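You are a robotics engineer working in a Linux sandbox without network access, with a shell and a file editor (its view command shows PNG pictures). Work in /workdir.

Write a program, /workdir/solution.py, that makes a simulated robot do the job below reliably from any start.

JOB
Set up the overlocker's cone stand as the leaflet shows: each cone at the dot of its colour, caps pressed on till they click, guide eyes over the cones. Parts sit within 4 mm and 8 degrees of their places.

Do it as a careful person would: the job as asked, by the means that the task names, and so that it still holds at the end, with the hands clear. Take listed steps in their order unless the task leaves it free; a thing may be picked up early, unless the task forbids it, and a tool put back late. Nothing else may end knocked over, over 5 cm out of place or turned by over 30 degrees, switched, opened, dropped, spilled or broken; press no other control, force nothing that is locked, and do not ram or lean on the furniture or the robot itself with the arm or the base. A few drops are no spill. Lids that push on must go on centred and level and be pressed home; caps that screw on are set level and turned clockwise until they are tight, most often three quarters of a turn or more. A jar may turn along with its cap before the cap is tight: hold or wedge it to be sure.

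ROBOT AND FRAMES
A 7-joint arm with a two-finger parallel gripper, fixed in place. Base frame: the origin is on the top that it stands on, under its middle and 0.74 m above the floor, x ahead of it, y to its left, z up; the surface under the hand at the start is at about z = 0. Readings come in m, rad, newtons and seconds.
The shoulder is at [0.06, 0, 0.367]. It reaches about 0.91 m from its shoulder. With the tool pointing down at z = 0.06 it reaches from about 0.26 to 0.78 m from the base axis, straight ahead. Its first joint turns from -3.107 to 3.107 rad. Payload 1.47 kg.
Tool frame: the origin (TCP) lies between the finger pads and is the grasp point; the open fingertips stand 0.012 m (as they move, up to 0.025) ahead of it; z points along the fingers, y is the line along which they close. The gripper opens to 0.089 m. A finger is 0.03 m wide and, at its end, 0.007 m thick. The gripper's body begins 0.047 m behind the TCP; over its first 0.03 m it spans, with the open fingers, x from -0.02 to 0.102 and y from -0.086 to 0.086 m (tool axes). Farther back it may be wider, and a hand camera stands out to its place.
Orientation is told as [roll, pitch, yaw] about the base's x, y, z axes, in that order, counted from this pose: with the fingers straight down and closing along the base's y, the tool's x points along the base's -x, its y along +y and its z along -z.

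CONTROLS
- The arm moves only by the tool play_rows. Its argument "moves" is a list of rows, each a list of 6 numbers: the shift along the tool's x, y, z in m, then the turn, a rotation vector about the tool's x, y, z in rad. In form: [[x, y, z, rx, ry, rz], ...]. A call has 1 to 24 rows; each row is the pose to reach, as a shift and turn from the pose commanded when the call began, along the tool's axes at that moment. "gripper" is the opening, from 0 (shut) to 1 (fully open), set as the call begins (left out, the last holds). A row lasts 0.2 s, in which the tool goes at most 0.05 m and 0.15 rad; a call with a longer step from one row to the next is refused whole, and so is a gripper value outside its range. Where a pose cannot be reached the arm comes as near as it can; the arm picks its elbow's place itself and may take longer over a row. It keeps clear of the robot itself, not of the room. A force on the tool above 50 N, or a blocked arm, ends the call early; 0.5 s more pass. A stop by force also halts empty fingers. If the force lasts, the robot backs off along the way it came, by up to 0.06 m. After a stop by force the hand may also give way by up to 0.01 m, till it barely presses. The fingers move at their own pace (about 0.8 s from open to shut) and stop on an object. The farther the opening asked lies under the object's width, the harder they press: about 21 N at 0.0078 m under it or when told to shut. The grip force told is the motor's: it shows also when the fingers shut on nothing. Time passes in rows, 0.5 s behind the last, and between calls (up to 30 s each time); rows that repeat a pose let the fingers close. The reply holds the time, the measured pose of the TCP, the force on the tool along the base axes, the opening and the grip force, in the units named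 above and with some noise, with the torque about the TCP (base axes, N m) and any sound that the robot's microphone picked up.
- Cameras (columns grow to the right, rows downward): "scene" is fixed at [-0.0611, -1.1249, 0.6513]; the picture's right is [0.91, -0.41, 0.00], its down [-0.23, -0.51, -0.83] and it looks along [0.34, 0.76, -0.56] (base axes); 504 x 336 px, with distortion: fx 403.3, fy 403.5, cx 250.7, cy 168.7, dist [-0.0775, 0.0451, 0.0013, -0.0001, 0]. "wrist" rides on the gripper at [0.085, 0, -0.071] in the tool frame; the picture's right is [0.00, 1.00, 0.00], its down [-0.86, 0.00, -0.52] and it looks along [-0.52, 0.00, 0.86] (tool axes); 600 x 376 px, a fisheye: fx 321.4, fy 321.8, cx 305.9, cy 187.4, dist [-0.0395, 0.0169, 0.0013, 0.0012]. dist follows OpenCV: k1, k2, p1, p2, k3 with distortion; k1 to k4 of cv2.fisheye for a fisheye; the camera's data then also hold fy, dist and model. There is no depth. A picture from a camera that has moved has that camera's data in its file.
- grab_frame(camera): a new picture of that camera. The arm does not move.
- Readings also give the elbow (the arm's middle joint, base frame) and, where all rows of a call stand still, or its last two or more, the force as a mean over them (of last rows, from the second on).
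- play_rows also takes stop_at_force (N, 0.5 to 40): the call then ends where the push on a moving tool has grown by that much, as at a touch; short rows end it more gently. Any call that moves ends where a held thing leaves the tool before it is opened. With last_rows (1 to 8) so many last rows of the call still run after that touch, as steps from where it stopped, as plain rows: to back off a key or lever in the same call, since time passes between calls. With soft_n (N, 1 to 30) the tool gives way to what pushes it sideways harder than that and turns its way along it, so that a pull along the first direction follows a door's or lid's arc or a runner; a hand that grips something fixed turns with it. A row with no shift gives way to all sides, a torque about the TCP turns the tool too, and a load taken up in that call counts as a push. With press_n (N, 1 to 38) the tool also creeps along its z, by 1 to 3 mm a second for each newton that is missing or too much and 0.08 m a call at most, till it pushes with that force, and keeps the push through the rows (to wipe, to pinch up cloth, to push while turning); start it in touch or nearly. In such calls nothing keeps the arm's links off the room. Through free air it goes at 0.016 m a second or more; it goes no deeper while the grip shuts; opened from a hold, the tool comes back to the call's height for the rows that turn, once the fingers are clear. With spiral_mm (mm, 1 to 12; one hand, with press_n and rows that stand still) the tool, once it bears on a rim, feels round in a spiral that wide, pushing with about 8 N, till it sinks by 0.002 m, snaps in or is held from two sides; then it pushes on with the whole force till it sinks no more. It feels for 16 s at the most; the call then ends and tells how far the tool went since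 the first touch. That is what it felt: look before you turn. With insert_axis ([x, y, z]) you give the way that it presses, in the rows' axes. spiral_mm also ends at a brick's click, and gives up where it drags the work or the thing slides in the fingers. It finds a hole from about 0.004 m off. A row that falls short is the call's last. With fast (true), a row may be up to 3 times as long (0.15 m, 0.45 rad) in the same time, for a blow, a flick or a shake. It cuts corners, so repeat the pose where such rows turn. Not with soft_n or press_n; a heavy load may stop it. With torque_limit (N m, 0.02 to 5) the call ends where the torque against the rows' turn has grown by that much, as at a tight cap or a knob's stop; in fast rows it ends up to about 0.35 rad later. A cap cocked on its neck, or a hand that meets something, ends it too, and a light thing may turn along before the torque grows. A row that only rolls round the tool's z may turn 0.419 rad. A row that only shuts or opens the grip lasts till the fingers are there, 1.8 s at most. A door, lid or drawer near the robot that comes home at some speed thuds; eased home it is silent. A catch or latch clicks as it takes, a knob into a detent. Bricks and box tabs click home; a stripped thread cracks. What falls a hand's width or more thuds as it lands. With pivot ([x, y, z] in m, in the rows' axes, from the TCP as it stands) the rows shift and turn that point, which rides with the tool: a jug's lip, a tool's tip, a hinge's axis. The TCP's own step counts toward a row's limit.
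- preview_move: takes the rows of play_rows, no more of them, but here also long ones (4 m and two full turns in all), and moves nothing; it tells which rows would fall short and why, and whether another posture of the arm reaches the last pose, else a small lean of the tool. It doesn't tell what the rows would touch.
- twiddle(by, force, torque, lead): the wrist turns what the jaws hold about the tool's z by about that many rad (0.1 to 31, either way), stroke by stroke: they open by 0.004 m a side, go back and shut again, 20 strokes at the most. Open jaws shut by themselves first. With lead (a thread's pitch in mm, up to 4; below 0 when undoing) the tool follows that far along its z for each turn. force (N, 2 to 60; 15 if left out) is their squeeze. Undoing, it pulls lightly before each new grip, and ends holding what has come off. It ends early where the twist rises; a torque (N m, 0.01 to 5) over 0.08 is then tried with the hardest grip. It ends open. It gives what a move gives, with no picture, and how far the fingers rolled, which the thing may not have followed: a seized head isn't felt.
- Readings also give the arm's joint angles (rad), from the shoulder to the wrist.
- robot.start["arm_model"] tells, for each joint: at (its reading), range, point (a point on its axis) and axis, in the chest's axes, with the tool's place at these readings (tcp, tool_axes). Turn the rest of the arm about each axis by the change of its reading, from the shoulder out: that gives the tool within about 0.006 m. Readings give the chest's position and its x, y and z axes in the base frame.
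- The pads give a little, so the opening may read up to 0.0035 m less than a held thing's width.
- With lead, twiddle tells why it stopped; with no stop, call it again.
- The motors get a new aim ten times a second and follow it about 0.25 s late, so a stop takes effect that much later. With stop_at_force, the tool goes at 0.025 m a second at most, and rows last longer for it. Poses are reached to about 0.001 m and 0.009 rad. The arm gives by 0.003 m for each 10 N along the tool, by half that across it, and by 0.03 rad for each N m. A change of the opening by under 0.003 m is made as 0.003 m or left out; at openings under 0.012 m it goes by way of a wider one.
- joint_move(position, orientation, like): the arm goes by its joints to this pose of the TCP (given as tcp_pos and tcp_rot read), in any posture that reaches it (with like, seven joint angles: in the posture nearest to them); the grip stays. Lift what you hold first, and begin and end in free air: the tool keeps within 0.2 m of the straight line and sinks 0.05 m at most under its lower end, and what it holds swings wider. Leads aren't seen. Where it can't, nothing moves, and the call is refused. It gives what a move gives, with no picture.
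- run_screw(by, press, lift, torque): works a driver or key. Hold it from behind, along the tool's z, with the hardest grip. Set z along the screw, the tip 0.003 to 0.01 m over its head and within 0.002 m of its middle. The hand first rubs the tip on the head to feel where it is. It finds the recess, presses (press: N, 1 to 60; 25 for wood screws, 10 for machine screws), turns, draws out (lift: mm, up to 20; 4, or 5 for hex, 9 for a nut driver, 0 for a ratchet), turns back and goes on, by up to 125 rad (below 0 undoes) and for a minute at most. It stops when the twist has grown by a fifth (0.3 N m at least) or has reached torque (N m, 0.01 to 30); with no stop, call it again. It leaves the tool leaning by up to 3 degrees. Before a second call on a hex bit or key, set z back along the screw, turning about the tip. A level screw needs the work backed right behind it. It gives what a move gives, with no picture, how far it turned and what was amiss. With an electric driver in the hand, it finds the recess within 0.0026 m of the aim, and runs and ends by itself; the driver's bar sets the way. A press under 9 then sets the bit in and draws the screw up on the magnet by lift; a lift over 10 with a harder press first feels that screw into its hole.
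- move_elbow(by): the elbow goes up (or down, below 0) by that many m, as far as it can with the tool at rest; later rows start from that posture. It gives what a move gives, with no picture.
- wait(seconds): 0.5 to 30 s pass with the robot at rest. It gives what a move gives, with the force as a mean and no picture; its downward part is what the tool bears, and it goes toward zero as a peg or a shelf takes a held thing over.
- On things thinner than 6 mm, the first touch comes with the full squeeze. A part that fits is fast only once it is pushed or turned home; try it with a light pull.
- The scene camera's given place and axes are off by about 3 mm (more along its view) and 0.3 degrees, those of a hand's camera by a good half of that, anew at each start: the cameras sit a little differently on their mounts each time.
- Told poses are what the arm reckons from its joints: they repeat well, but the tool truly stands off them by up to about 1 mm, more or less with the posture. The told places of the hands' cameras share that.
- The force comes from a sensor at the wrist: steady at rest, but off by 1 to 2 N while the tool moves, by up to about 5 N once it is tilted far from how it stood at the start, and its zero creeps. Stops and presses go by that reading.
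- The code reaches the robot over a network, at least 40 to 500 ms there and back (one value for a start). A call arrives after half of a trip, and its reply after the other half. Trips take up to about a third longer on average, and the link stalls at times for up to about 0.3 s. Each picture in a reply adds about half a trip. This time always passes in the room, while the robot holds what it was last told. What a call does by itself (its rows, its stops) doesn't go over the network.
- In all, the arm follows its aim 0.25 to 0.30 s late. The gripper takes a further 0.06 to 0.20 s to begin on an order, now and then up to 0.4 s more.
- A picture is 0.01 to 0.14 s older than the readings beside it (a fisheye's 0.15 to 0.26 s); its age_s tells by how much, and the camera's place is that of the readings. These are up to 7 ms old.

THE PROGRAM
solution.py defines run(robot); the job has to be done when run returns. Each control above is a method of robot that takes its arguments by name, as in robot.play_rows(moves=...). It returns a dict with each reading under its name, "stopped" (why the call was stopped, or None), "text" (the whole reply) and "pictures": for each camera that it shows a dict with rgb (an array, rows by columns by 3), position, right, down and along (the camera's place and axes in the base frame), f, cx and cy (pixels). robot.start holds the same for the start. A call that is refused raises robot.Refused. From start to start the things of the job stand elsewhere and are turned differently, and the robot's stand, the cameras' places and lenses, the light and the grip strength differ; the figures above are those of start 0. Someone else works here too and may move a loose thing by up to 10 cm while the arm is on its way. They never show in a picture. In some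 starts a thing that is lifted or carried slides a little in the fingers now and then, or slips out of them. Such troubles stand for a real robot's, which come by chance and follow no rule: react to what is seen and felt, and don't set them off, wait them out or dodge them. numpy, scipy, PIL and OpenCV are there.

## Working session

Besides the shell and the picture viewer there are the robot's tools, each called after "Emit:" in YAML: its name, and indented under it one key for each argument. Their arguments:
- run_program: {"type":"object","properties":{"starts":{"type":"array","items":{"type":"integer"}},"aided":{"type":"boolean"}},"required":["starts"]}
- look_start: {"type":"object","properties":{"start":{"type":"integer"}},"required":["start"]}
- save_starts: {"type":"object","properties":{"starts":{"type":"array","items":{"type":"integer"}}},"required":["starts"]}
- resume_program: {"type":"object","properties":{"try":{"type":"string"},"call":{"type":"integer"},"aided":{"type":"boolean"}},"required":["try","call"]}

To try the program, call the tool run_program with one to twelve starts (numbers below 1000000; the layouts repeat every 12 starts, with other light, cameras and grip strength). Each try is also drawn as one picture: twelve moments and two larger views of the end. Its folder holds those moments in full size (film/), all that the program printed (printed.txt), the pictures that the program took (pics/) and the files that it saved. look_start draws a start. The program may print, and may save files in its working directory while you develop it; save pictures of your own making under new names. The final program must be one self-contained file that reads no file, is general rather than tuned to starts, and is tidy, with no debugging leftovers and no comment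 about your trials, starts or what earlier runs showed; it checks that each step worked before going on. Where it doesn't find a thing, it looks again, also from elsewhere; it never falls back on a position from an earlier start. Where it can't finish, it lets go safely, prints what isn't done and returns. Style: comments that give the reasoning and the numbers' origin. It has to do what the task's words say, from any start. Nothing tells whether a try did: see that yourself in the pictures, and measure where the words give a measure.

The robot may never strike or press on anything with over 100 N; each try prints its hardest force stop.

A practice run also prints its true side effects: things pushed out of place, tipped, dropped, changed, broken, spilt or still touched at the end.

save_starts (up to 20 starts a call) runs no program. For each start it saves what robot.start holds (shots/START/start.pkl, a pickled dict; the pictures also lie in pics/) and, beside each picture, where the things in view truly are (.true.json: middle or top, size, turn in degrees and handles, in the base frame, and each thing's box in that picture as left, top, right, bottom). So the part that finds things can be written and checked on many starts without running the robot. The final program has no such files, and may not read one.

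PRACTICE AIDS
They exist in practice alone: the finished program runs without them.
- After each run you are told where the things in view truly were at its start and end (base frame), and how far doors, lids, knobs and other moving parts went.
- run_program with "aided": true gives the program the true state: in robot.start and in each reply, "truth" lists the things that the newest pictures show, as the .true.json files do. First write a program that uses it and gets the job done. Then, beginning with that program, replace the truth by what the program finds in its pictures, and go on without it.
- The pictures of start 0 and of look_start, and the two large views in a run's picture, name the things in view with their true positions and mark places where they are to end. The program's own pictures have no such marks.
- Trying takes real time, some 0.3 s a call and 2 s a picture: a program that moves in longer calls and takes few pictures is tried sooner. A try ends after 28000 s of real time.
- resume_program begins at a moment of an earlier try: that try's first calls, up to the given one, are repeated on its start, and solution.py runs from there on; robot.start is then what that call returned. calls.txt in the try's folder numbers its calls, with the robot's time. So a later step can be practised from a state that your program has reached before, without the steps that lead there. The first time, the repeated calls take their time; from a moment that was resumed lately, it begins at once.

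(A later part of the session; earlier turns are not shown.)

View /workdir/dev/scene0.png

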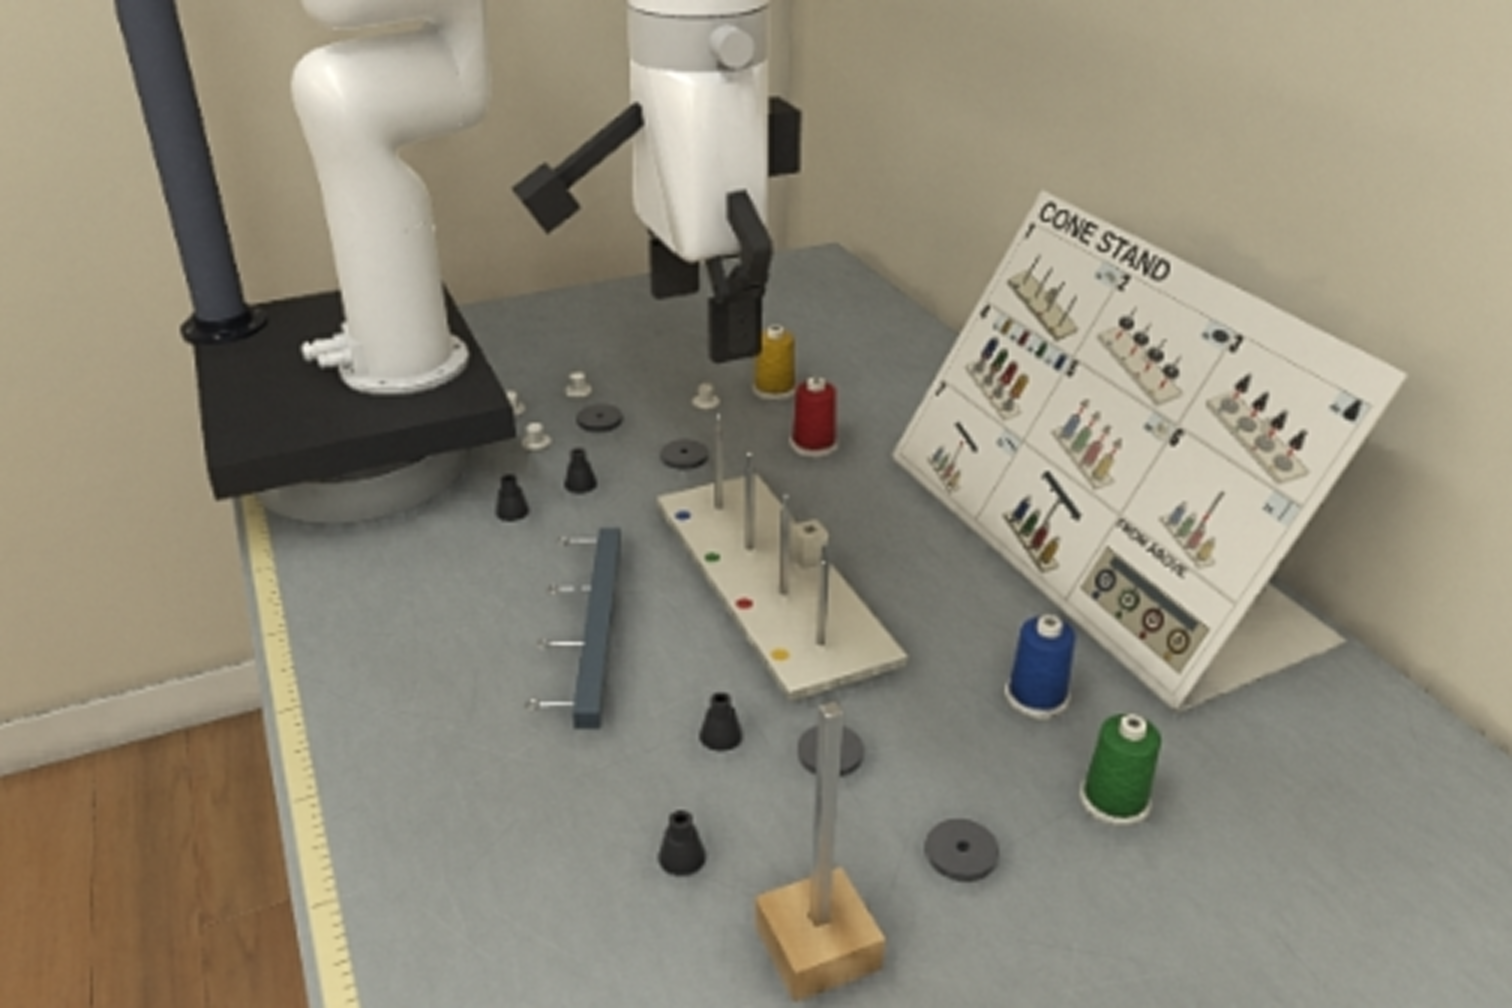

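View /workdir/dev/wrist0.png

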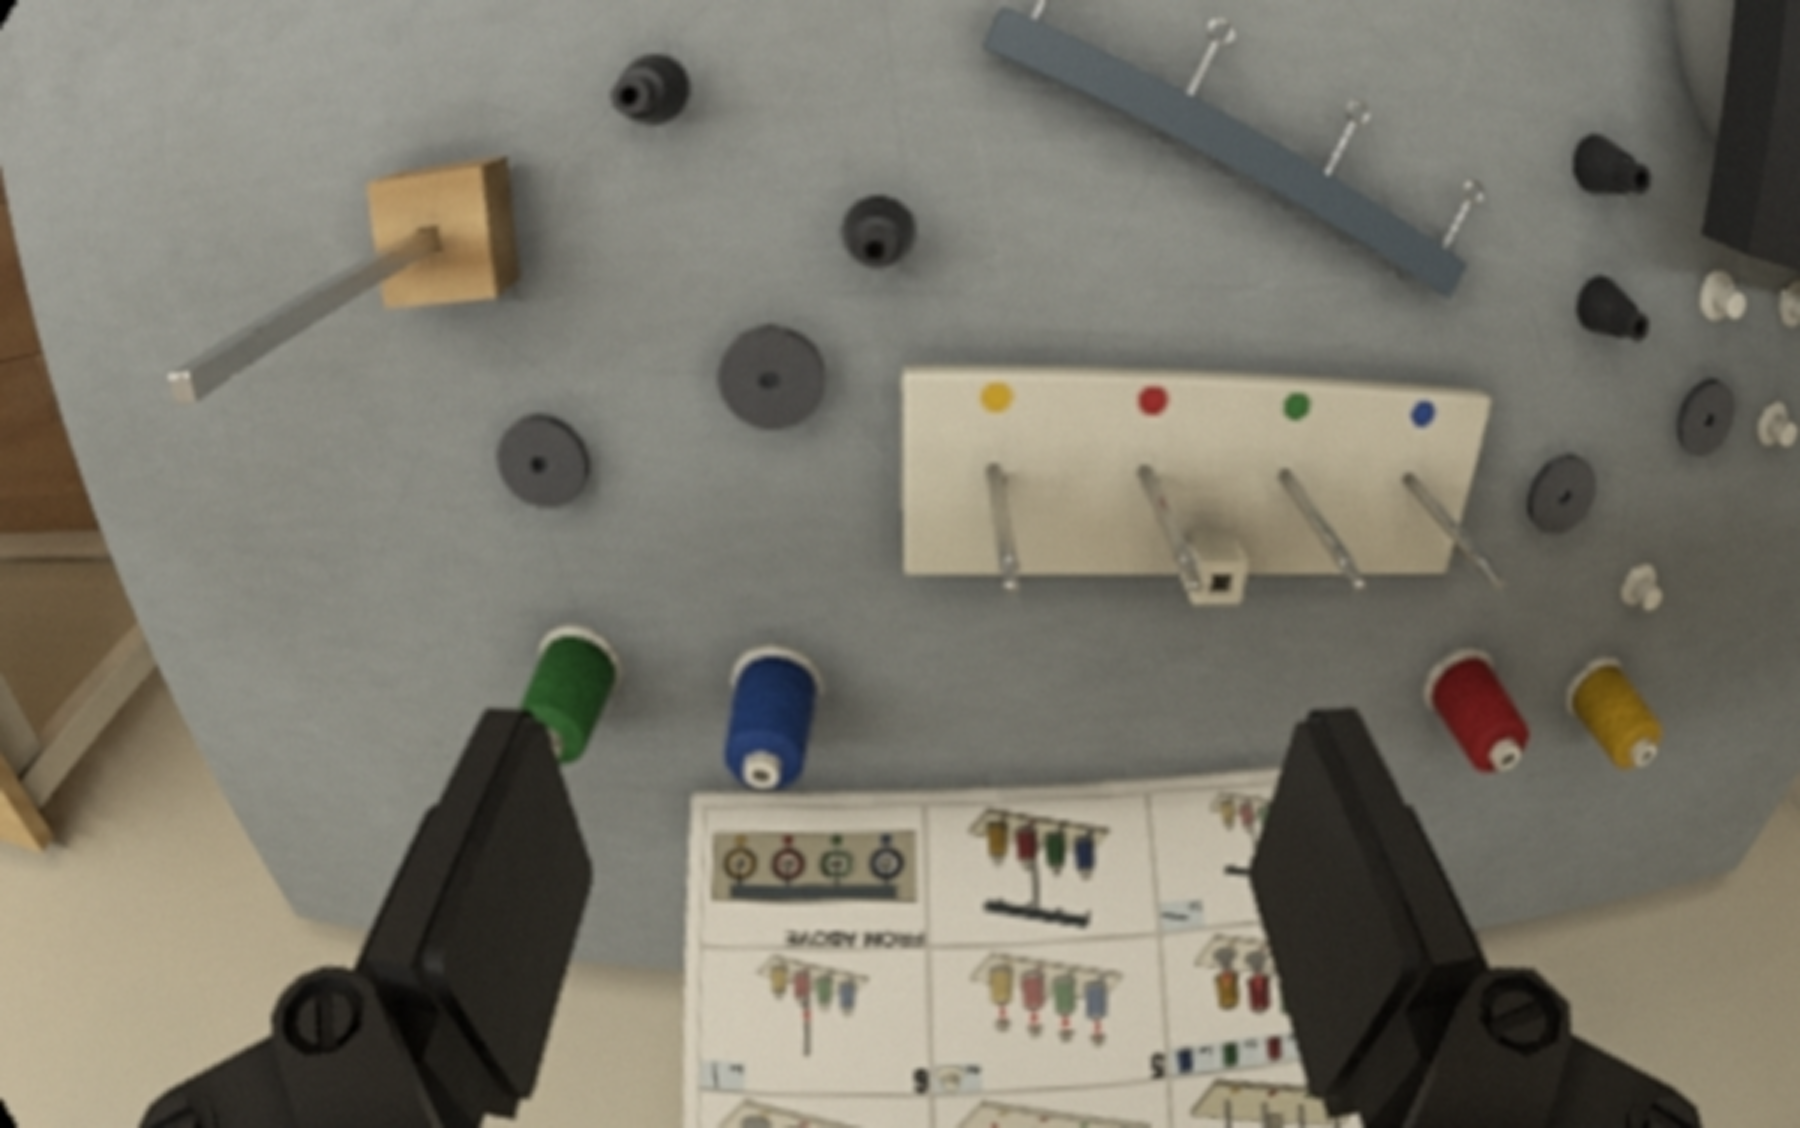

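View /workdir/dev/scene_all.png

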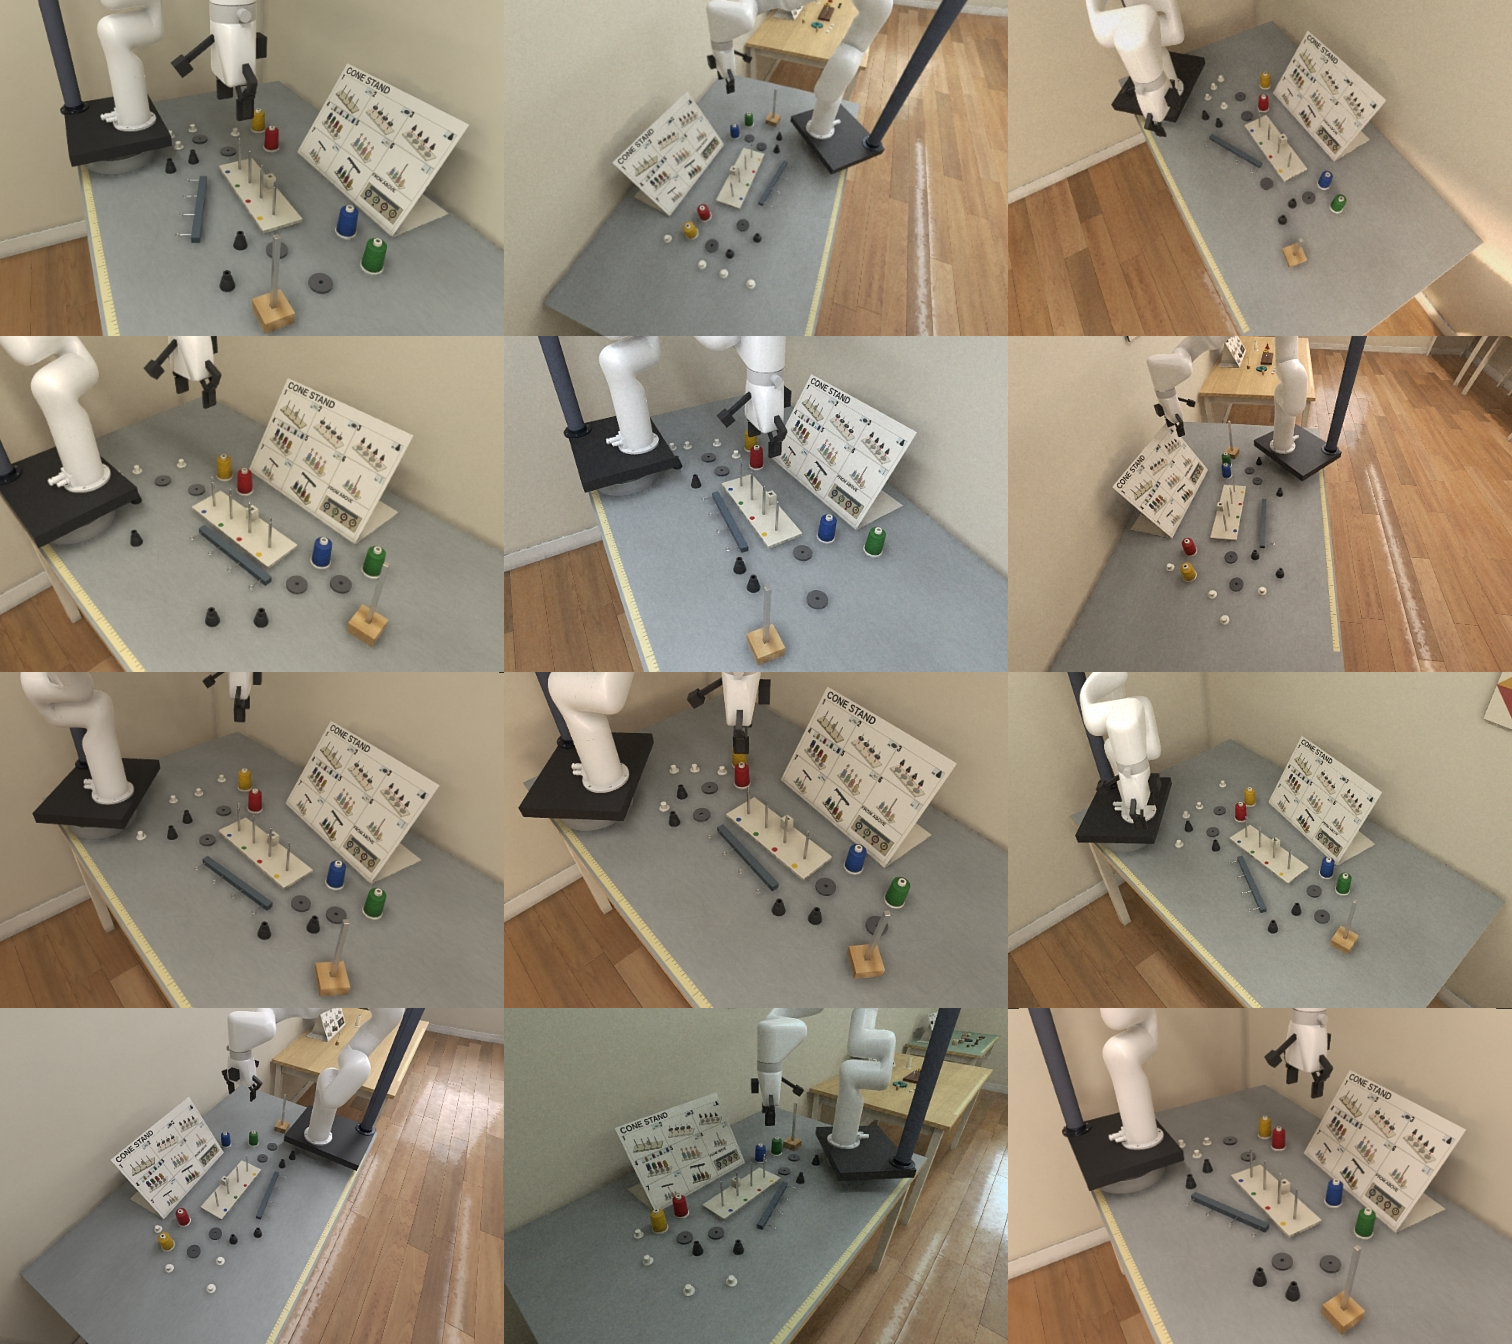

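View /workdir/dev/wrist_all.png

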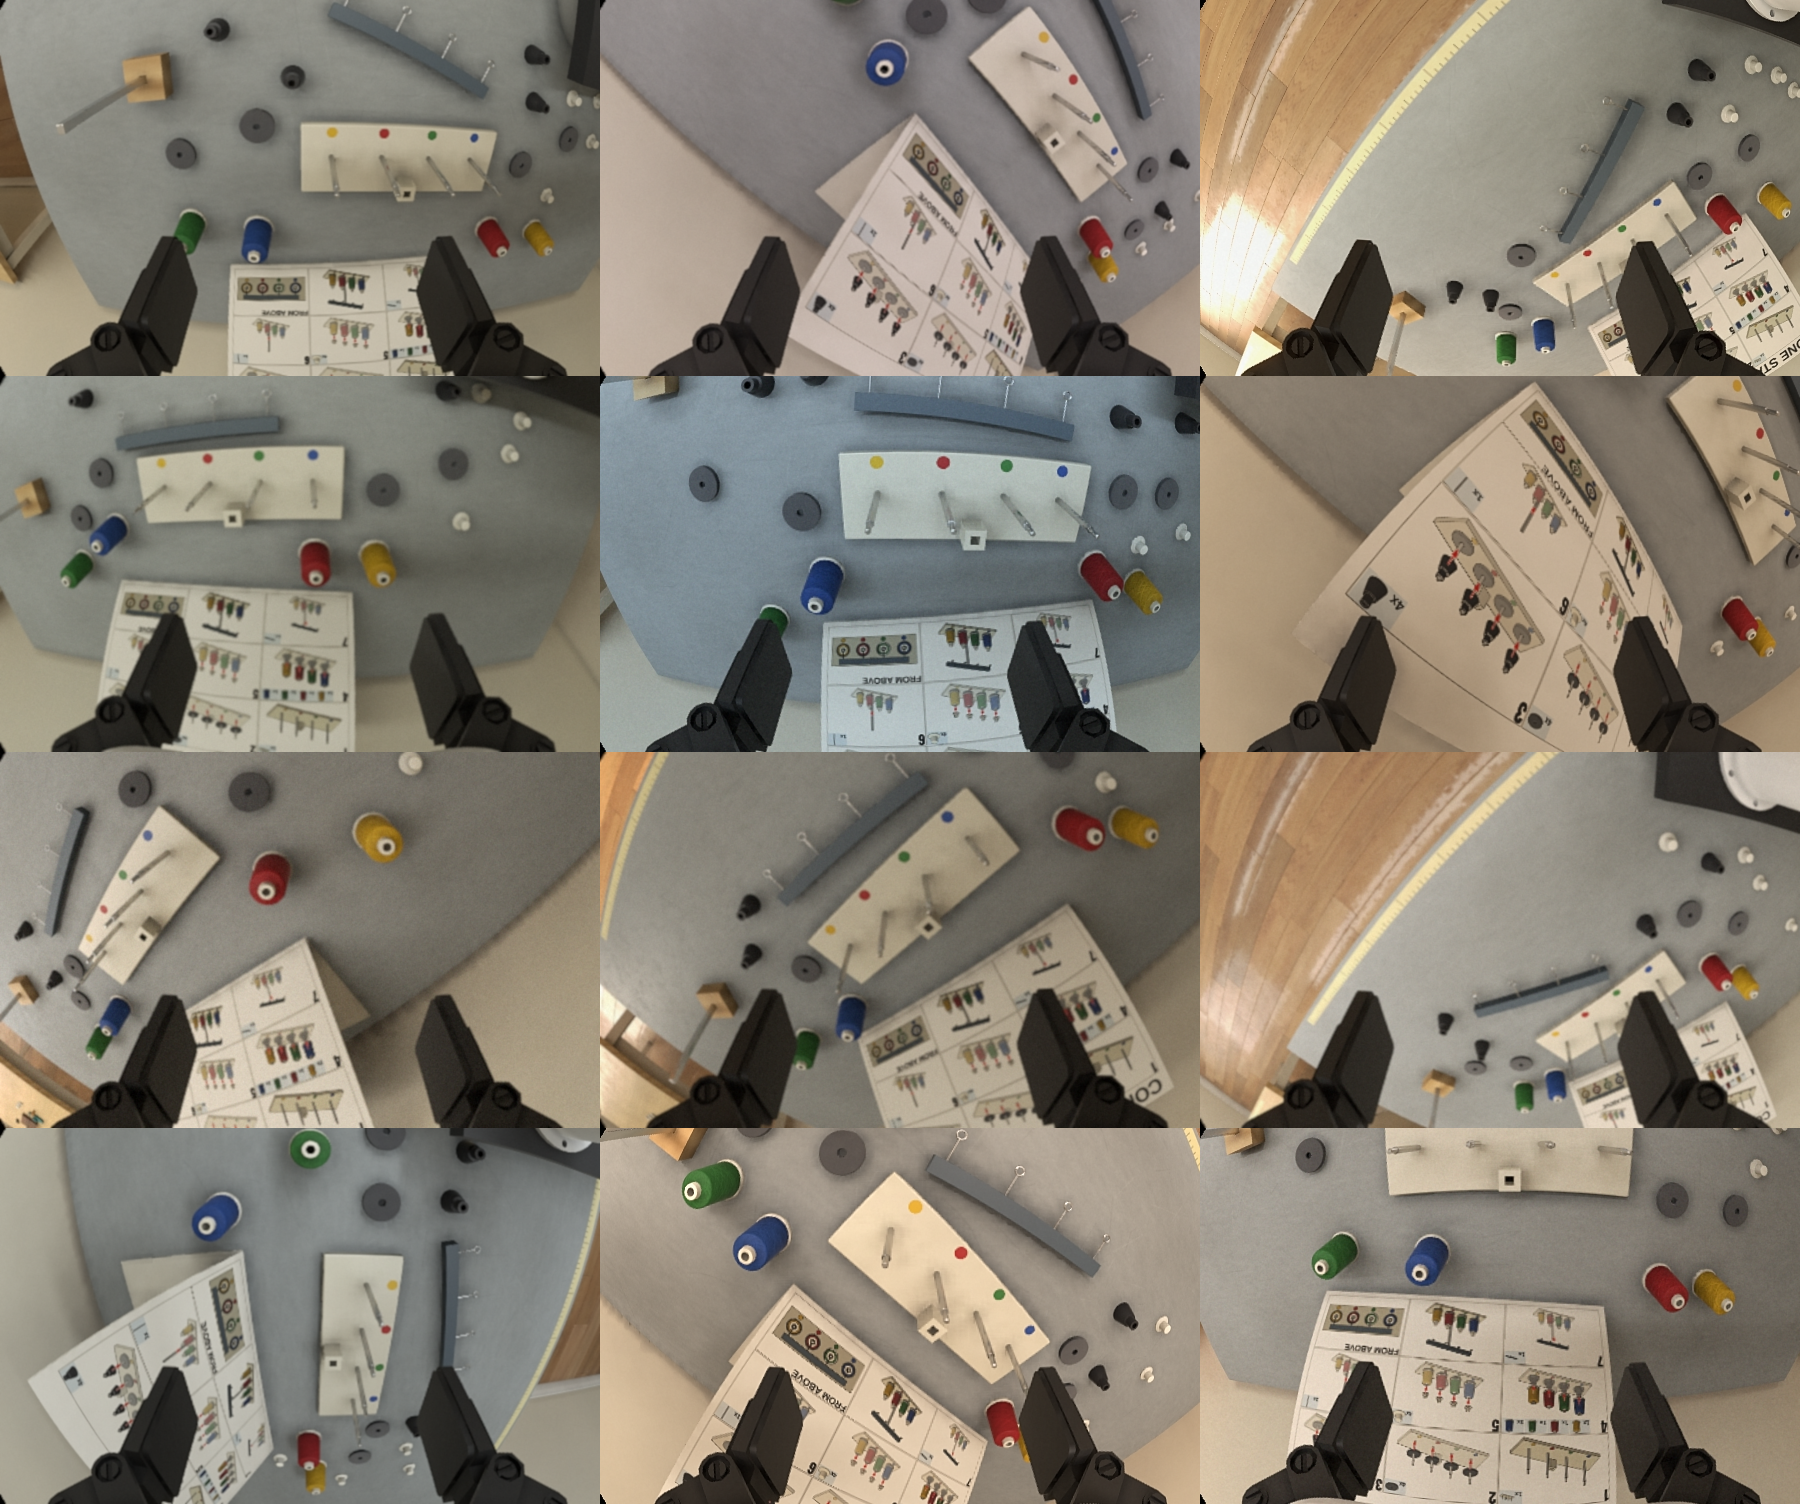

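```bash
cd /workdir; python3 -c "
import json,pickle
for i in range(12):
    d=pickle.load(open(f'shots/{i}/start.pkl','rb'))
    print('---',i,d['tcp_pos'],d['tcp_rot'],d['joint angles'], d['chest position'], d['pictures']['scene']['position'], d['pictures']['scene']['rgb'].shape,d['pictures']['wrist']['rgb'].shape,d['pictures']['wrist']['f'])
    s={}
    for c in ['scene','wrist']:
        for t in json.load(open(f'shots/{i}/pics/000_{c}.true.json'))['things']:
            s[(t['name'],tuple(t['centre']))]=t
    by={}
    for k in sorted(s):
        by.setdefault(k[0],[]).append(s[k])
    for n,l in by.items():
        print(n,l[0]['size'],[ (t['centre'][0],t['centre'][1])+((t['yaw'],) if n in('mast','thread guide bar') else ()) for t in l])
"
```

```text
--- 0 [0.1883, -0.4926, 0.3444] [0.002, 0.0, -0.002] [-1.283, 0.122, -0.035, 1.843, 0.003, 1.18, 1.824] [0.0001, -0.0002, 0.367] [-0.0611 -1.1249  0.6513] (336, 504, 3) (376, 600, 3) 321.4
cone cap [0.03, 0.03, 0.02] [(0.17, 0.045), (0.177, -0.034)]
cone holder [0.033, 0.033, 0.038] [(0.12, -0.607), (0.121, -0.15), (0.189, -0.51), (0.196, -0.13)]
felt pad [0.05, 0.05, 0.008] [(0.253, -0.017), (0.256, -0.56), (0.296, -0.681), (0.31, -0.124)]
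mast [0.01, 0.01, 0.2] [(0.172, -0.709, -91.0)]
thread cone [0.05, 0.05, 0.076] [(0.423, -0.684), (0.434, -0.571), (0.444, -0.154), (0.457, -0.027)]
thread guide bar [0.244, 0.06, 0.018] [(0.126, -0.343, -113.0)]
--- 1 [0.4244, -0.1841, 0.331] [0.0, 0.002, 0.002] [-0.909, -0.223, 0.414, 2.244, 0.099, 1.105, 2.59] [0.0, 0.0001, 0.3669] [0.6619 0.6063 0.9058] (336, 504, 3) (376, 600, 3) 321.4
cone cap [0.03, 0.03, 0.02] [(0.603, 0.451), (0.676, 0.381)]
cone holder [0.033, 0.033, 0.038] [(0.206, -0.105), (0.255, -0.038), (0.517, 0.313), (0.631, 0.326)]
felt pad [0.05, 0.05, 0.008] [(0.31, -0.089), (0.341, -0.162), (0.545, 0.243), (0.681, 0.27)]
mast [0.01, 0.01, 0.2] [(0.181, -0.222, -140.0)]
thread cone [0.05, 0.05, 0.076] [(0.303, -0.255), (0.398, -0.208), (0.667, 0.146), (0.736, 0.194)]
thread guide bar [0.244, 0.06, 0.018] [(0.337, 0.133, -143.0)]
--- 2 [0.2516, -0.2966, 0.3332] [0.001, 0.002, 0.0] [-1.112, -0.4, 0.103, 2.412, 0.044, 1.129, 2.107] [0.0, 0.0001, 0.367] [ 0.6377 -0.7284  0.9888] (336, 504, 3) (376, 600, 3) 321.4
cone cap [0.03, 0.03, 0.02] [(0.188, 0.079), (0.21, 0.2)]
cone holder [0.033, 0.033, 0.038] [(0.215, -0.027), (0.284, -0.051), (0.629, -0.391), (0.651, -0.323)]
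felt pad [0.05, 0.05, 0.008] [(0.327, 0.117), (0.385, 0.02), (0.542, -0.269), (0.704, -0.286)]
mast [0.01, 0.01, 0.2] [(0.692, -0.502, -55.0)]
thread cone [0.05, 0.05, 0.076] [(0.417, 0.213), (0.441, 0.082), (0.749, -0.214), (0.807, -0.293)]
thread guide bar [0.244, 0.06, 0.018] [(0.381, -0.181, -19.0)]
--- 3 [0.2627, -0.2534, 0.3629] [-0.002, 0.0, -0.002] [-1.005, -0.525, 0.091, 2.423, 0.047, 1.241, 2.201] [0.0001, 0.0001, 0.3668] [-0.2149 -0.9512  0.754 ] (336, 504, 3) (376, 600, 3) 321.4
cone cap [0.03, 0.03, 0.02] [(0.151, 0.0), (0.179, 0.082)]
cone holder [0.033, 0.033, 0.038] [(0.067, -0.519), (0.071, -0.204), (0.142, -0.591), (0.159, -0.057)]
felt pad [0.05, 0.05, 0.008] [(0.266, -0.034), (0.268, -0.579), (0.314, -0.14), (0.343, -0.648)]
mast [0.01, 0.01, 0.2] [(0.288, -0.757, -84.0)]
thread cone [0.05, 0.05, 0.076] [(0.364, -0.569), (0.418, -0.237), (0.42, -0.143), (0.431, -0.673)]
thread guide bar [0.244, 0.06, 0.018] [(0.201, -0.409, -89.0)]
--- 4 [0.2725, -0.4288, 0.2852] [0.0, 0.0, 0.0] [-1.086, 0.073, -0.026, 2.079, 0.003, 0.99, 2.028] [-0.0, -0.0001, 0.367] [-0.109  -1.11    0.7687] (336, 504, 3) (376, 600, 3) 321.4
cone cap [0.03, 0.03, 0.02] [(0.183, 0.077), (0.362, -0.07)]
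cone holder [0.033, 0.033, 0.038] [(0.157, -0.525), (0.162, -0.59), (0.163, -0.035), (0.182, -0.158)]
felt pad [0.05, 0.05, 0.008] [(0.274, -0.039), (0.275, -0.692), (0.282, -0.131), (0.323, -0.554)]
mast [0.01, 0.01, 0.2] [(0.112, -0.742, -94.0)]
thread cone [0.05, 0.05, 0.076] [(0.398, -0.152), (0.412, -0.531), (0.43, -0.05), (0.494, -0.628)]
thread guide bar [0.244, 0.06, 0.018] [(0.184, -0.356, -95.0)]
--- 5 [0.4886, -0.2156, 0.273] [0.0, 0.0, 0.0] [-0.438, 0.093, -0.028, 2.094, 0.003, 0.955, 2.672] [0.0001, 0.0002, 0.367] [0.8207 0.7255 0.8698] (336, 504, 3) (376, 600, 3) 321.4
cone cap [0.03, 0.03, 0.02] [(0.583, 0.467), (0.74, 0.464)]
cone holder [0.033, 0.033, 0.038] [(0.157, -0.064), (0.224, 0.166), (0.492, 0.46), (0.515, 0.345)]
felt pad [0.05, 0.05, 0.008] [(0.232, -0.048), (0.25, 0.035), (0.59, 0.292), (0.638, 0.391)]
mast [0.01, 0.01, 0.2] [(0.224, -0.211, -149.0)]
thread cone [0.05, 0.05, 0.076] [(0.295, -0.158), (0.341, -0.093), (0.695, 0.17), (0.749, 0.257)]
thread guide bar [0.244, 0.06, 0.018] [(0.374, 0.258, -132.0)]
--- 6 [0.4427, 0.1451, 0.3171] [0.0, 0.0, 0.002] [1.702, -0.571, -1.168, 2.241, -0.56, 1.206, -2.323] [0.0002, 0.0001, 0.3671] [ 0.6061 -0.9353  0.7548] (336, 504, 3) (376, 600, 3) 321.4
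cone cap [0.03, 0.03, 0.02] [(0.16, -0.08), (0.205, 0.118)]
cone holder [0.033, 0.033, 0.038] [(0.253, -0.066), (0.28, 0.016), (0.565, -0.387), (0.679, -0.356)]
felt pad [0.05, 0.05, 0.008] [(0.364, -0.073), (0.386, 0.079), (0.647, -0.287), (0.734, -0.313)]
mast [0.01, 0.01, 0.2] [(0.716, -0.493, -80.0)]
thread cone [0.05, 0.05, 0.076] [(0.435, 0.227), (0.486, 0.104), (0.734, -0.203), (0.824, -0.29)]
thread guide bar [0.244, 0.06, 0.018] [(0.462, -0.253, -37.0)]
--- 7 [0.451, -0.1049, 0.3218] [0.0, 0.0, 0.002] [-1.81, -0.937, 1.192, 2.206, 0.853, 1.459, 2.182] [-0.0001, -0.0001, 0.367] [ 0.5235 -0.8462  0.8208] (336, 504, 3) (376, 600, 3) 321.4
cone cap [0.03, 0.03, 0.02] [(0.208, -0.008), (0.356, 0.162)]
cone holder [0.033, 0.033, 0.038] [(0.249, -0.064), (0.25, 0.047), (0.544, -0.331), (0.628, -0.349)]
felt pad [0.05, 0.05, 0.008] [(0.321, -0.033), (0.328, 0.082), (0.656, -0.26), (0.767, -0.362)]
mast [0.01, 0.01, 0.2] [(0.728, -0.454, -81.0)]
thread cone [0.05, 0.05, 0.076] [(0.408, 0.202), (0.423, 0.11), (0.73, -0.192), (0.819, -0.287)]
thread guide bar [0.244, 0.06, 0.018] [(0.442, -0.192, -50.0)]
--- 8 [0.1992, -0.3053, 0.363] [0.0, 0.0, 0.002] [-1.264, -0.485, 0.101, 2.393, 0.049, 1.232, 1.951] [0.0, -0.0, 0.367] [ 0.5204 -1.1349  1.0845] (336, 504, 3) (376, 600, 3) 321.4
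cone cap [0.03, 0.03, 0.02] [(0.206, -0.065), (0.207, 0.098)]
cone holder [0.033, 0.033, 0.038] [(0.229, 0.021), (0.344, -0.079), (0.552, -0.42), (0.627, -0.353)]
felt pad [0.05, 0.05, 0.008] [(0.323, 0.004), (0.338, 0.129), (0.689, -0.271), (0.707, -0.373)]
mast [0.01, 0.01, 0.2] [(0.765, -0.464, -34.0)]
thread cone [0.05, 0.05, 0.076] [(0.426, 0.089), (0.457, 0.184), (0.737, -0.191), (0.784, -0.261)]
thread guide bar [0.244, 0.06, 0.018] [(0.46, -0.252, -69.0)]
--- 9 [0.2445, -0.2792, 0.326] [0.0, 0.0, 0.0] [-1.091, -0.463, 0.094, 2.484, 0.045, 1.121, 2.114] [0.0, 0.0, 0.367] [0.9619 0.2234 0.8889] (336, 504, 3) (376, 600, 3) 321.4
cone cap [0.03, 0.03, 0.02] [(0.733, -0.061), (0.825, -0.03)]
cone holder [0.033, 0.033, 0.038] [(0.151, -0.072), (0.222, -0.088), (0.573, -0.004), (0.643, -0.066)]
felt pad [0.05, 0.05, 0.008] [(0.14, -0.185), (0.231, -0.186), (0.658, -0.138), (0.756, -0.162)]
mast [0.01, 0.01, 0.2] [(-0.005, -0.21, -173.0)]
thread cone [0.05, 0.05, 0.076] [(0.166, -0.276), (0.243, -0.386), (0.679, -0.274), (0.788, -0.259)]
thread guide bar [0.244, 0.06, 0.018] [(0.393, -0.041, -168.0)]
--- 10 [0.3751, 0.1193, 0.273] [0.0, 0.0, 0.0] [1.234, -0.567, -0.82, 2.562, -0.471, 1.04, -2.389] [-0.0002, -0.0, 0.3669] [0.4855 1.044  0.6899] (336, 504, 3) (376, 600, 3) 321.4
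cone cap [0.03, 0.03, 0.02] [(0.51, 0.547), (0.619, 0.567)]
cone holder [0.033, 0.033, 0.038] [(0.16, -0.001), (0.247, 0.118), (0.489, 0.44), (0.606, 0.436)]
felt pad [0.05, 0.05, 0.008] [(0.243, -0.046), (0.297, 0.051), (0.554, 0.369), (0.648, 0.382)]
mast [0.01, 0.01, 0.2] [(0.232, -0.145, -132.0)]
thread cone [0.05, 0.05, 0.076] [(0.311, -0.093), (0.384, -0.039), (0.672, 0.27), (0.73, 0.335)]
thread guide bar [0.244, 0.06, 0.018] [(0.347, 0.259, -117.0)]
--- 11 [0.3826, -0.3555, 0.3263] [0.0, 0.0, 0.0] [-0.85, 0.038, 0.016, 1.998, 0.0, 1.107, 2.307] [0.0001, 0.0, 0.3671] [-0.1643 -1.0211  0.6898] (336, 504, 3) (376, 600, 3) 321.4
cone cap [0.03, 0.03, 0.02] [(0.16, 0.001), (0.217, -0.032)]
cone holder [0.033, 0.033, 0.038] [(0.121, -0.57), (0.134, -0.169), (0.161, -0.64), (0.21, -0.123)]
felt pad [0.05, 0.05, 0.008] [(0.194, -0.553), (0.284, -0.619), (0.353, -0.011), (0.355, -0.129)]
mast [0.01, 0.01, 0.2] [(0.215, -0.736, -88.0)]
thread cone [0.05, 0.05, 0.076] [(0.426, -0.583), (0.439, -0.451), (0.474, -0.131), (0.477, -0.041)]
thread guide bar [0.244, 0.06, 0.018] [(0.151, -0.344, -64.0)]
```

```bash
cd /workdir; cat > dev/cam.py <<'EOF'
import numpy as np, cv2, json, pickle, glob, os
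class Cam:
    def __init__(s,p):
        s.p=np.array(p['position'],float)
        R=np.array([p['right'],p['down'],p['along']],float)
        u,_,vt=np.linalg.svd(R); s.R=u@vt
        s.fx=p['f']; s.fy=p.get('fy',p['f']); s.cx=p['cx']; s.cy=p['cy']
        s.d=np.array(p['dist'],float); s.fish=p['model']=='fisheye'
        s.K=np.array([[s.fx,0,s.cx],[0,s.fy,s.cy],[0,0,1]])
        s.rgb=p.get('rgb')
    def proj(s,P):
        P=np.asarray(P,float); q=(P-s.p)@s.R.T
        x,y,z=q[...,0],q[...,1],q[...,2]
        if s.fish:
            r=np.hypot(x,y)+1e-12; t=np.arctan2(r,z); k=s.d
            td=t*(1+k[0]*t**2+k[1]*t**4+k[2]*t**6+k[3]*t**8)
            a,b=x/r*td,y/r*td
        else:
            x=x/z;y=y/z;r2=x*x+y*y;k1,k2,p1,p2,k3=s.d
            g=1+k1*r2+k2*r2**2+k3*r2**3
            a=x*g+2*p1*x*y+p2*(r2+2*x*x); b=y*g+p1*(r2+2*y*y)+2*p2*x*y
        return np.stack([a*s.fx+s.cx,b*s.fy+s.cy],-1)
    def ray(s,uv):
        uv=np.asarray(uv,float); sh=uv.shape[:-1]; uv=uv.reshape(-1,2)
        if s.fish:
            a=(uv[:,0]-s.cx)/s.fx;b=(uv[:,1]-s.cy)/s.fy;td=np.hypot(a,b)+1e-12;t=td.copy();k=s.d
            for _ in range(12): t=td/(1+k[0]*t**2+k[1]*t**4+k[2]*t**6+k[3]*t**8)
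            v=np.stack([a/td*np.sin(t),b/td*np.sin(t),np.cos(t)],-1)
        else:
            n=cv2.undistortPoints(uv[:,None],s.K,s.d)[:,0]
            v=np.c_[n,np.ones(len(n))]; v/=np.linalg.norm(v,axis=1)[:,None]
        return (v@s.R).reshape(*sh,3)
    def at(s,uv,z):
        r=s.ray(uv); return s.p+r*((z-s.p[2])/r[...,2])[...,None]
def load(png):
    d=json.load(open(png[:-4]+'.json')); d['rgb']=cv2.imread(png)[...,::-1].copy(); return Cam(d)
def tri(cams,uvs):
    A=np.zeros((3,3));b=np.zeros(3)
    for c,uv in zip(cams,uvs):
        r=c.ray(uv);M=np.eye(3)-np.outer(r,r);A+=M;b+=M@c.p
    return np.linalg.solve(A,b)
def ortho(c,x0,x1,y0,y1,z,res):
    X,Y=np.meshgrid(np.arange(x0,x1,res),np.arange(y1,y0,-res))
    uv=c.proj(np.stack([X,Y,X*0+z],-1)).astype(np.float32)
    return cv2.remap(c.rgb,uv[...,0],uv[...,1],cv2.INTER_CUBIC)
def save(n,rgb): cv2.imwrite(n,np.ascontiguousarray(rgb[...,::-1]))
EOF
cd dev; python3 -c "
from cam import *
np.set_printoptions(precision=4,suppress=True)
s=load('../shots/0/pics/000_scene.png');w=load('../shots/0/pics/000_wrist.png')
f=lambda *a:(np.array(a)+.5)/3-.5
print('leaflet bottom',s.at(f(1178,706),0),s.at(f(893,456),0),w.at(f(692,795),0))
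print('plate',[w.at(f(*p),0.01) for p in [(903,368),(1490,397),(1449,572),(905,574)]])
print('pins',[w.at(f(*p),0.01) for p in [(995,470),(1145,470),(1285,475),(1409,479)]])
print('pin top',tri([s,w],[f(826,545),f(1011,585)]),tri([s,w],[f(718,412),f(1502,584)]))
print('sock',tri([s,w],[f(810,528),f(1221,583)]))
print('stand',[s.at(f(*p),0.1) for p in [(212,466),(512,410),(445,285),(195,335)]])
print('stand',tri([s,w],[f(514,438),f(1704,235)]))
for z in [.15,.2,.25]: print(s.at(f(1043,192),z),s.at(f(1406,375),z))
"
```

```text
leaflet bottom [ 0.5257 -0.6251  0.    ] [ 0.506  -0.2049  0.    ] [ 0.5222 -0.6344  0.    ]
plate [array([ 0.2474, -0.5002,  0.01  ]), array([ 0.2498, -0.1996,  0.01  ]), array([ 0.3552, -0.1964,  0.01  ]), array([ 0.355 , -0.5002,  0.01  ])]
pins [array([ 0.2979, -0.4576,  0.01  ]), array([ 0.2972, -0.3855,  0.01  ]), array([ 0.2984, -0.3124,  0.01  ]), array([ 0.2985, -0.2395,  0.01  ])]
pin top [ 0.2957 -0.4589  0.1135] [ 0.2939 -0.2461  0.1206]
sock [ 0.3361 -0.3521  0.05  ]
stand [array([-0.1336, -0.1175,  0.1   ]), array([ 0.1341, -0.1288,  0.1   ]), array([0.1376, 0.1913, 0.1   ]), array([-0.1352,  0.1734,  0.1   ])]
stand [ 0.1349 -0.124   0.0666]
[0.8597 0.0603 0.15  ] [ 0.8783 -0.4814  0.15  ]
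[ 0.7678 -0.0579  0.2   ] [ 0.7846 -0.5456  0.2   ]
[ 0.676  -0.1761  0.25  ] [ 0.6909 -0.6098  0.25  ]
```

```bash
cd /workdir; cat > dev/base.py <<'EOF'
import numpy as np, cv2, pickle
from scipy.spatial.transform import Rotation as Rot, Slerp
np.set_printoptions(precision=4,suppress=True,linewidth=200)
R0=np.diag([-1.,1,-1])
def rot(rpy): return Rot.from_euler('xyz',rpy).as_matrix()@R0
def rpy(R): return Rot.from_matrix(R@R0).as_euler('xyz')
CAMP=np.array([0.085,0,-0.071])
class A:
    def __init__(s,robot):
        s.r=robot; s.last=robot.start; s.p=np.array(s.last['tcp_pos']); s.R=rot(s.last['tcp_rot']); s.log=[]
    def upd(s,o):
        s.last=o; print(' ',{k:o.get(k) for k in ['t','tcp_pos','tcp_rot','contact_force','moment','width','grip_force','joint angles','stopped']}, list(o.get('pictures',{}) or {}))
        return o
    def go(s,p,R=None,step=0.04,astep=0.13,**kw):
        p=np.array(p,float); R=s.R if R is None else R
        while True:
            d=s.R.T@(p-s.p); w=Rot.from_matrix(s.R.T@R).as_rotvec()
            n=max(1,int(np.ceil(max(np.linalg.norm(d)/step,np.linalg.norm(w)/astep)))); m=min(n,24)
            rows=[list(np.r_[d,w]*(i+1)/n) for i in range(m)]
            o=s.upd(s.r.play_rows(moves=rows,**kw))
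            s.p=s.p+s.R@d*m/n; s.R=s.R@Rot.from_rotvec(w*m/n).as_matrix()
            if o['stopped']:
                s.p=np.array(o['tcp_pos']); s.R=rot(o['tcp_rot']); return o
            if m==n: return o
    def cam(s,c,R,**kw):
        return s.go(np.array(c)-R@CAMP,R,**kw)
    def look(s,t,d,R,**kw):
        return s.cam(np.array(t)-R@np.array([-0.5164,0,0.8564])*d,R,**kw)
    def shot(s,c='wrist'):
        o=s.r.grab_frame(camera=c); return o
EOF
cat dev/base.py > solution.py; cat >> solution.py <<'EOF'
def run(robot):
    a=A(robot)
    R=rot([0,-0.5,0])
    for t in [(0.62,-0.30,0.19),(0.63,-0.42,0.19),(0.63,-0.54,0.19),(0.585,-0.54,0.12),(0.58,-0.42,0.12),(0.575,-0.30,0.12),(0.55,-0.30,0.06),(0.555,-0.42,0.06),(0.56,-0.54,0.06)]:
        o=a.look(t,0.19 if t[2]>0.1 else 0.21,R if t[2]>0.1 else rot([0,-0.1,0]))
        print(o['text'])
        o=a.shot()
    print(o['text'])
    print(o.keys())
EOF
```

```text
(no output)
```

Emit:
run_program:
  starts: [0]
  aided: true

```text
start 0: the program ran to its end; ended at 19 s after 18 calls; force stops 0; side effects: none; picture: runs/002_start0/film.png
truly, at the start (base frame, m): felt pad middle [0.31, -0.124, 0.004], turned -84.0 degrees; cone holder middle [0.196, -0.13, 0.019], turned -74.0 degrees; thread cone middle [0.434, -0.571, 0.038], turned -67.0 degrees; felt pad middle [0.256, -0.56, 0.004], turned -80.0 degrees; cone holder middle [0.189, -0.51, 0.019], turned -78.0 degrees; thread cone middle [0.423, -0.684, 0.038], turned -102.0 degrees; felt pad middle [0.253, -0.017, 0.004], turned -67.0 degrees; cone holder middle [0.121, -0.15, 0.019], turned -77.0 degrees; thread cone middle [0.444, -0.154, 0.038], turned -120.0 degrees; felt pad middle [0.296, -0.681, 0.004], turned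 -91.0 degrees; cone holder middle [0.12, -0.607, 0.019], turned -57.0 degrees; thread cone middle [0.457, -0.027, 0.038], turned -72.0 degrees; mast middle [0.172, -0.709, 0.106], turned -91.0 degrees; thread guide bar middle [0.126, -0.343, 0.009], turned -113.0 degrees; cone cap middle [0.177, -0.034, 0.01], turned -94.0 degrees; cone cap middle [0.17, 0.045, 0.01], turned -64.0 degrees
truly, at the end (base frame, m): felt pad middle [0.31, -0.124, 0.004], turned -84.0 degrees; cone holder middle [0.196, -0.13, 0.019], turned -74.0 degrees; thread cone middle [0.434, -0.571, 0.038], turned -67.0 degrees; felt pad middle [0.256, -0.56, 0.004], turned -80.0 degrees; cone holder middle [0.189, -0.51, 0.019], turned -78.0 degrees; thread cone middle [0.423, -0.684, 0.038], turned -102.0 degrees; felt pad middle [0.253, -0.017, 0.004], turned -67.0 degrees; cone holder middle [0.121, -0.15, 0.019], turned -77.0 degrees; thread cone middle [0.444, -0.154, 0.038], turned -120.0 degrees; felt pad middle [0.296, -0.681, 0.004], turned -91.0 degrees; cone holder middle [0.12, -0.607, 0.019], turned -57.0 degrees; thread cone middle [0.457, -0.027, 0.038], turned -72.0 degrees; mast middle [0.172, -0.709, 0.106], turned -91.0 degrees; thread guide bar middle [0.126, -0.343, 0.009], turned -113.0 degrees; cone cap middle [0.177, -0.034, 0.01], turned -94.0 degrees; cone cap middle [0.17, 0.045, 0.01], turned -64.0 degrees
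, 0.1, -0.3]
moment: [-0.01, 0.03, -0.01]
width: 0.0888
grip_force: 0.1
joint angles: [-1.051, 0.309, 0.461, 2.248, 0.646, 0.257, 1.902]
elbow: [0.1471, -0.1049, 0.6319]
joints allow a turn about the tool's z of: [1.222, -6.283]
chest position: [0.0001, -0.0002, 0.367]
chest axes: [[1.0, 0.0, 0.0], [0.0, 1.0, 0.0], [0.0, 0.0, 1.0]]
  {'t': 15.2, 'tcp_pos': [0.5155, -0.2992, 0.166], 'tcp_rot': [-0.002, -0.102, 0.002], 'contact_force': [0.2, 0.3, -0.2], 'moment': [-0.03, 0.03, 0.0], 'width': 0.0888, 'grip_force': 0.1, 'joint angles': [-0.665, 0.415, 0.072, 2.014, 0.045, 0.628, 2.505], 'stopped': None} []
t: 15.2
tcp_pos: [0.5155, -0.2992, 0.166]
tcp_rot: [-0.002, -0.102, 0.002]
contact_force: [0.2, 0.3, -0.2]
moment: [-0.03, 0.03, 0.0]
width: 0.0888
grip_force: 0.1
joint angles: [-0.665, 0.415, 0.072, 2.014, 0.045, 0.628, 2.505]
elbow: [0.1931, -0.1, 0.6139]
joints allow a turn about the tool's z of: [1.222, -6.283]
chest position: [0.0001, -0.0002, 0.367]
chest axes: [[1.0, 0.0, 0.0], [0.0, 1.0, 0.0], [0.0, 0.0, 1.0]]
  {'t': 17.1, 'tcp_pos': [0.5205, -0.4192, 0.1657], 'tcp_rot': [0.002, -0.101, 0.002], 'contact_force': [0.1, 0.1, 0.1], 'moment': [-0.02, 0.02, 0.0], 'width': 0.0888, 'grip_force': 0.1, 'joint angles': [-0.803, 0.646, 0.056, 1.632, 0.052, 0.794, 2.344], 'stopped': None} []
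t: 17.1
tcp_pos: [0.5205, -0.4192, 0.1657]
tcp_rot: [0.002, -0.101, 0.002]
contact_force: [0.1, 0.1, 0.1]
moment: [-0.02, 0.02, 0.0]
width: 0.0888
grip_force: 0.1
joint angles: [-0.803, 0.646, 0.056, 1.632, 0.052, 0.794, 2.344]
elbow: [0.2139, -0.155, 0.569]
joints allow a turn about the tool's z of: [1.047, -5.934]
chest position: [0.0001, -0.0002, 0.367]
chest axes: [[1.0, 0.0, 0.0], [0.0, 1.0, 0.0], [0.0, 0.0, 1.0]]
  {'t': 19.0, 'tcp_pos': [0.5253, -0.5394, 0.1653], 'tcp_rot': [0.0, -0.101, 0.002], 'contact_force': [0.2, -0.1, -0.4], 'moment': [0.02, 0.01, 0.0], 'width': 0.0888, 'grip_force': 0.1, 'joint angles': [-0.89, 1.016, 0.017, 0.979, 0.072, 1.086, 2.227], 'stopped': None} []
t: 19.0
tcp_pos: [0.5253, -0.5394, 0.1653]
tcp_rot: [0.0, -0.101, 0.002]
contact_force: [0.2, -0.1, -0.4]
moment: [0.02, 0.01, 0.0]
width: 0.0888
grip_force: 0.1
joint angles: [-0.89, 1.016, 0.017, 0.979, 0.072, 1.086, 2.227]
elbow: [0.2349, -0.2151, 0.477]
joints allow a turn about the tool's z of: [0.873, -5.585]
chest position: [0.0001, -0.0002, 0.367]
chest axes: [[1.0, -0.0001, 0.0], [0.0001, 1.0, 0.0], [0.0, 0.0, 1.0]]
taken
dict_keys(['stopped', 'text', 'taken', 'truth', 'pictures'])
```

```bash
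cd /workdir; ls runs/002_start0 runs/002_start0/pics; cat runs/002_start0/calls.txt | cut -c1-150 | head -5; cd dev; python3 -c "
from cam import *
fs=sorted(glob.glob('../runs/002_start0/pics/*wrist.png'))[-9:]
ims=[cv2.imread(f)[::-1,::-1] for f in fs]
cv2.imwrite('v.png',np.vstack([np.hstack(ims[i*3:i*3+3]) for i in range(3)]))
"
```

```text
runs/002_start0:
calls.txt
film
film.png
pics
printed.txt
solution.py

runs/002_start0/pics:
000_scene.json
000_scene.png
000_wrist.json
000_wrist.png
002_wrist.json
002_wrist.png
004_wrist.json
004_wrist.png
007_wrist.json
007_wrist.png
009_wrist.json
009_wrist.png
011_wrist.json
011_wrist.png
014_wrist.json
014_wrist.png
016_wrist.json
016_wrist.png
018_wrist.json
018_wrist.png
021_wrist.json
021_wrist.png
1 2.9 s play_rows
2 3.0 s grab_frame
3 4.7 s play_rows
4 4.9 s grab_frame
5 6.5 s play_rows
```

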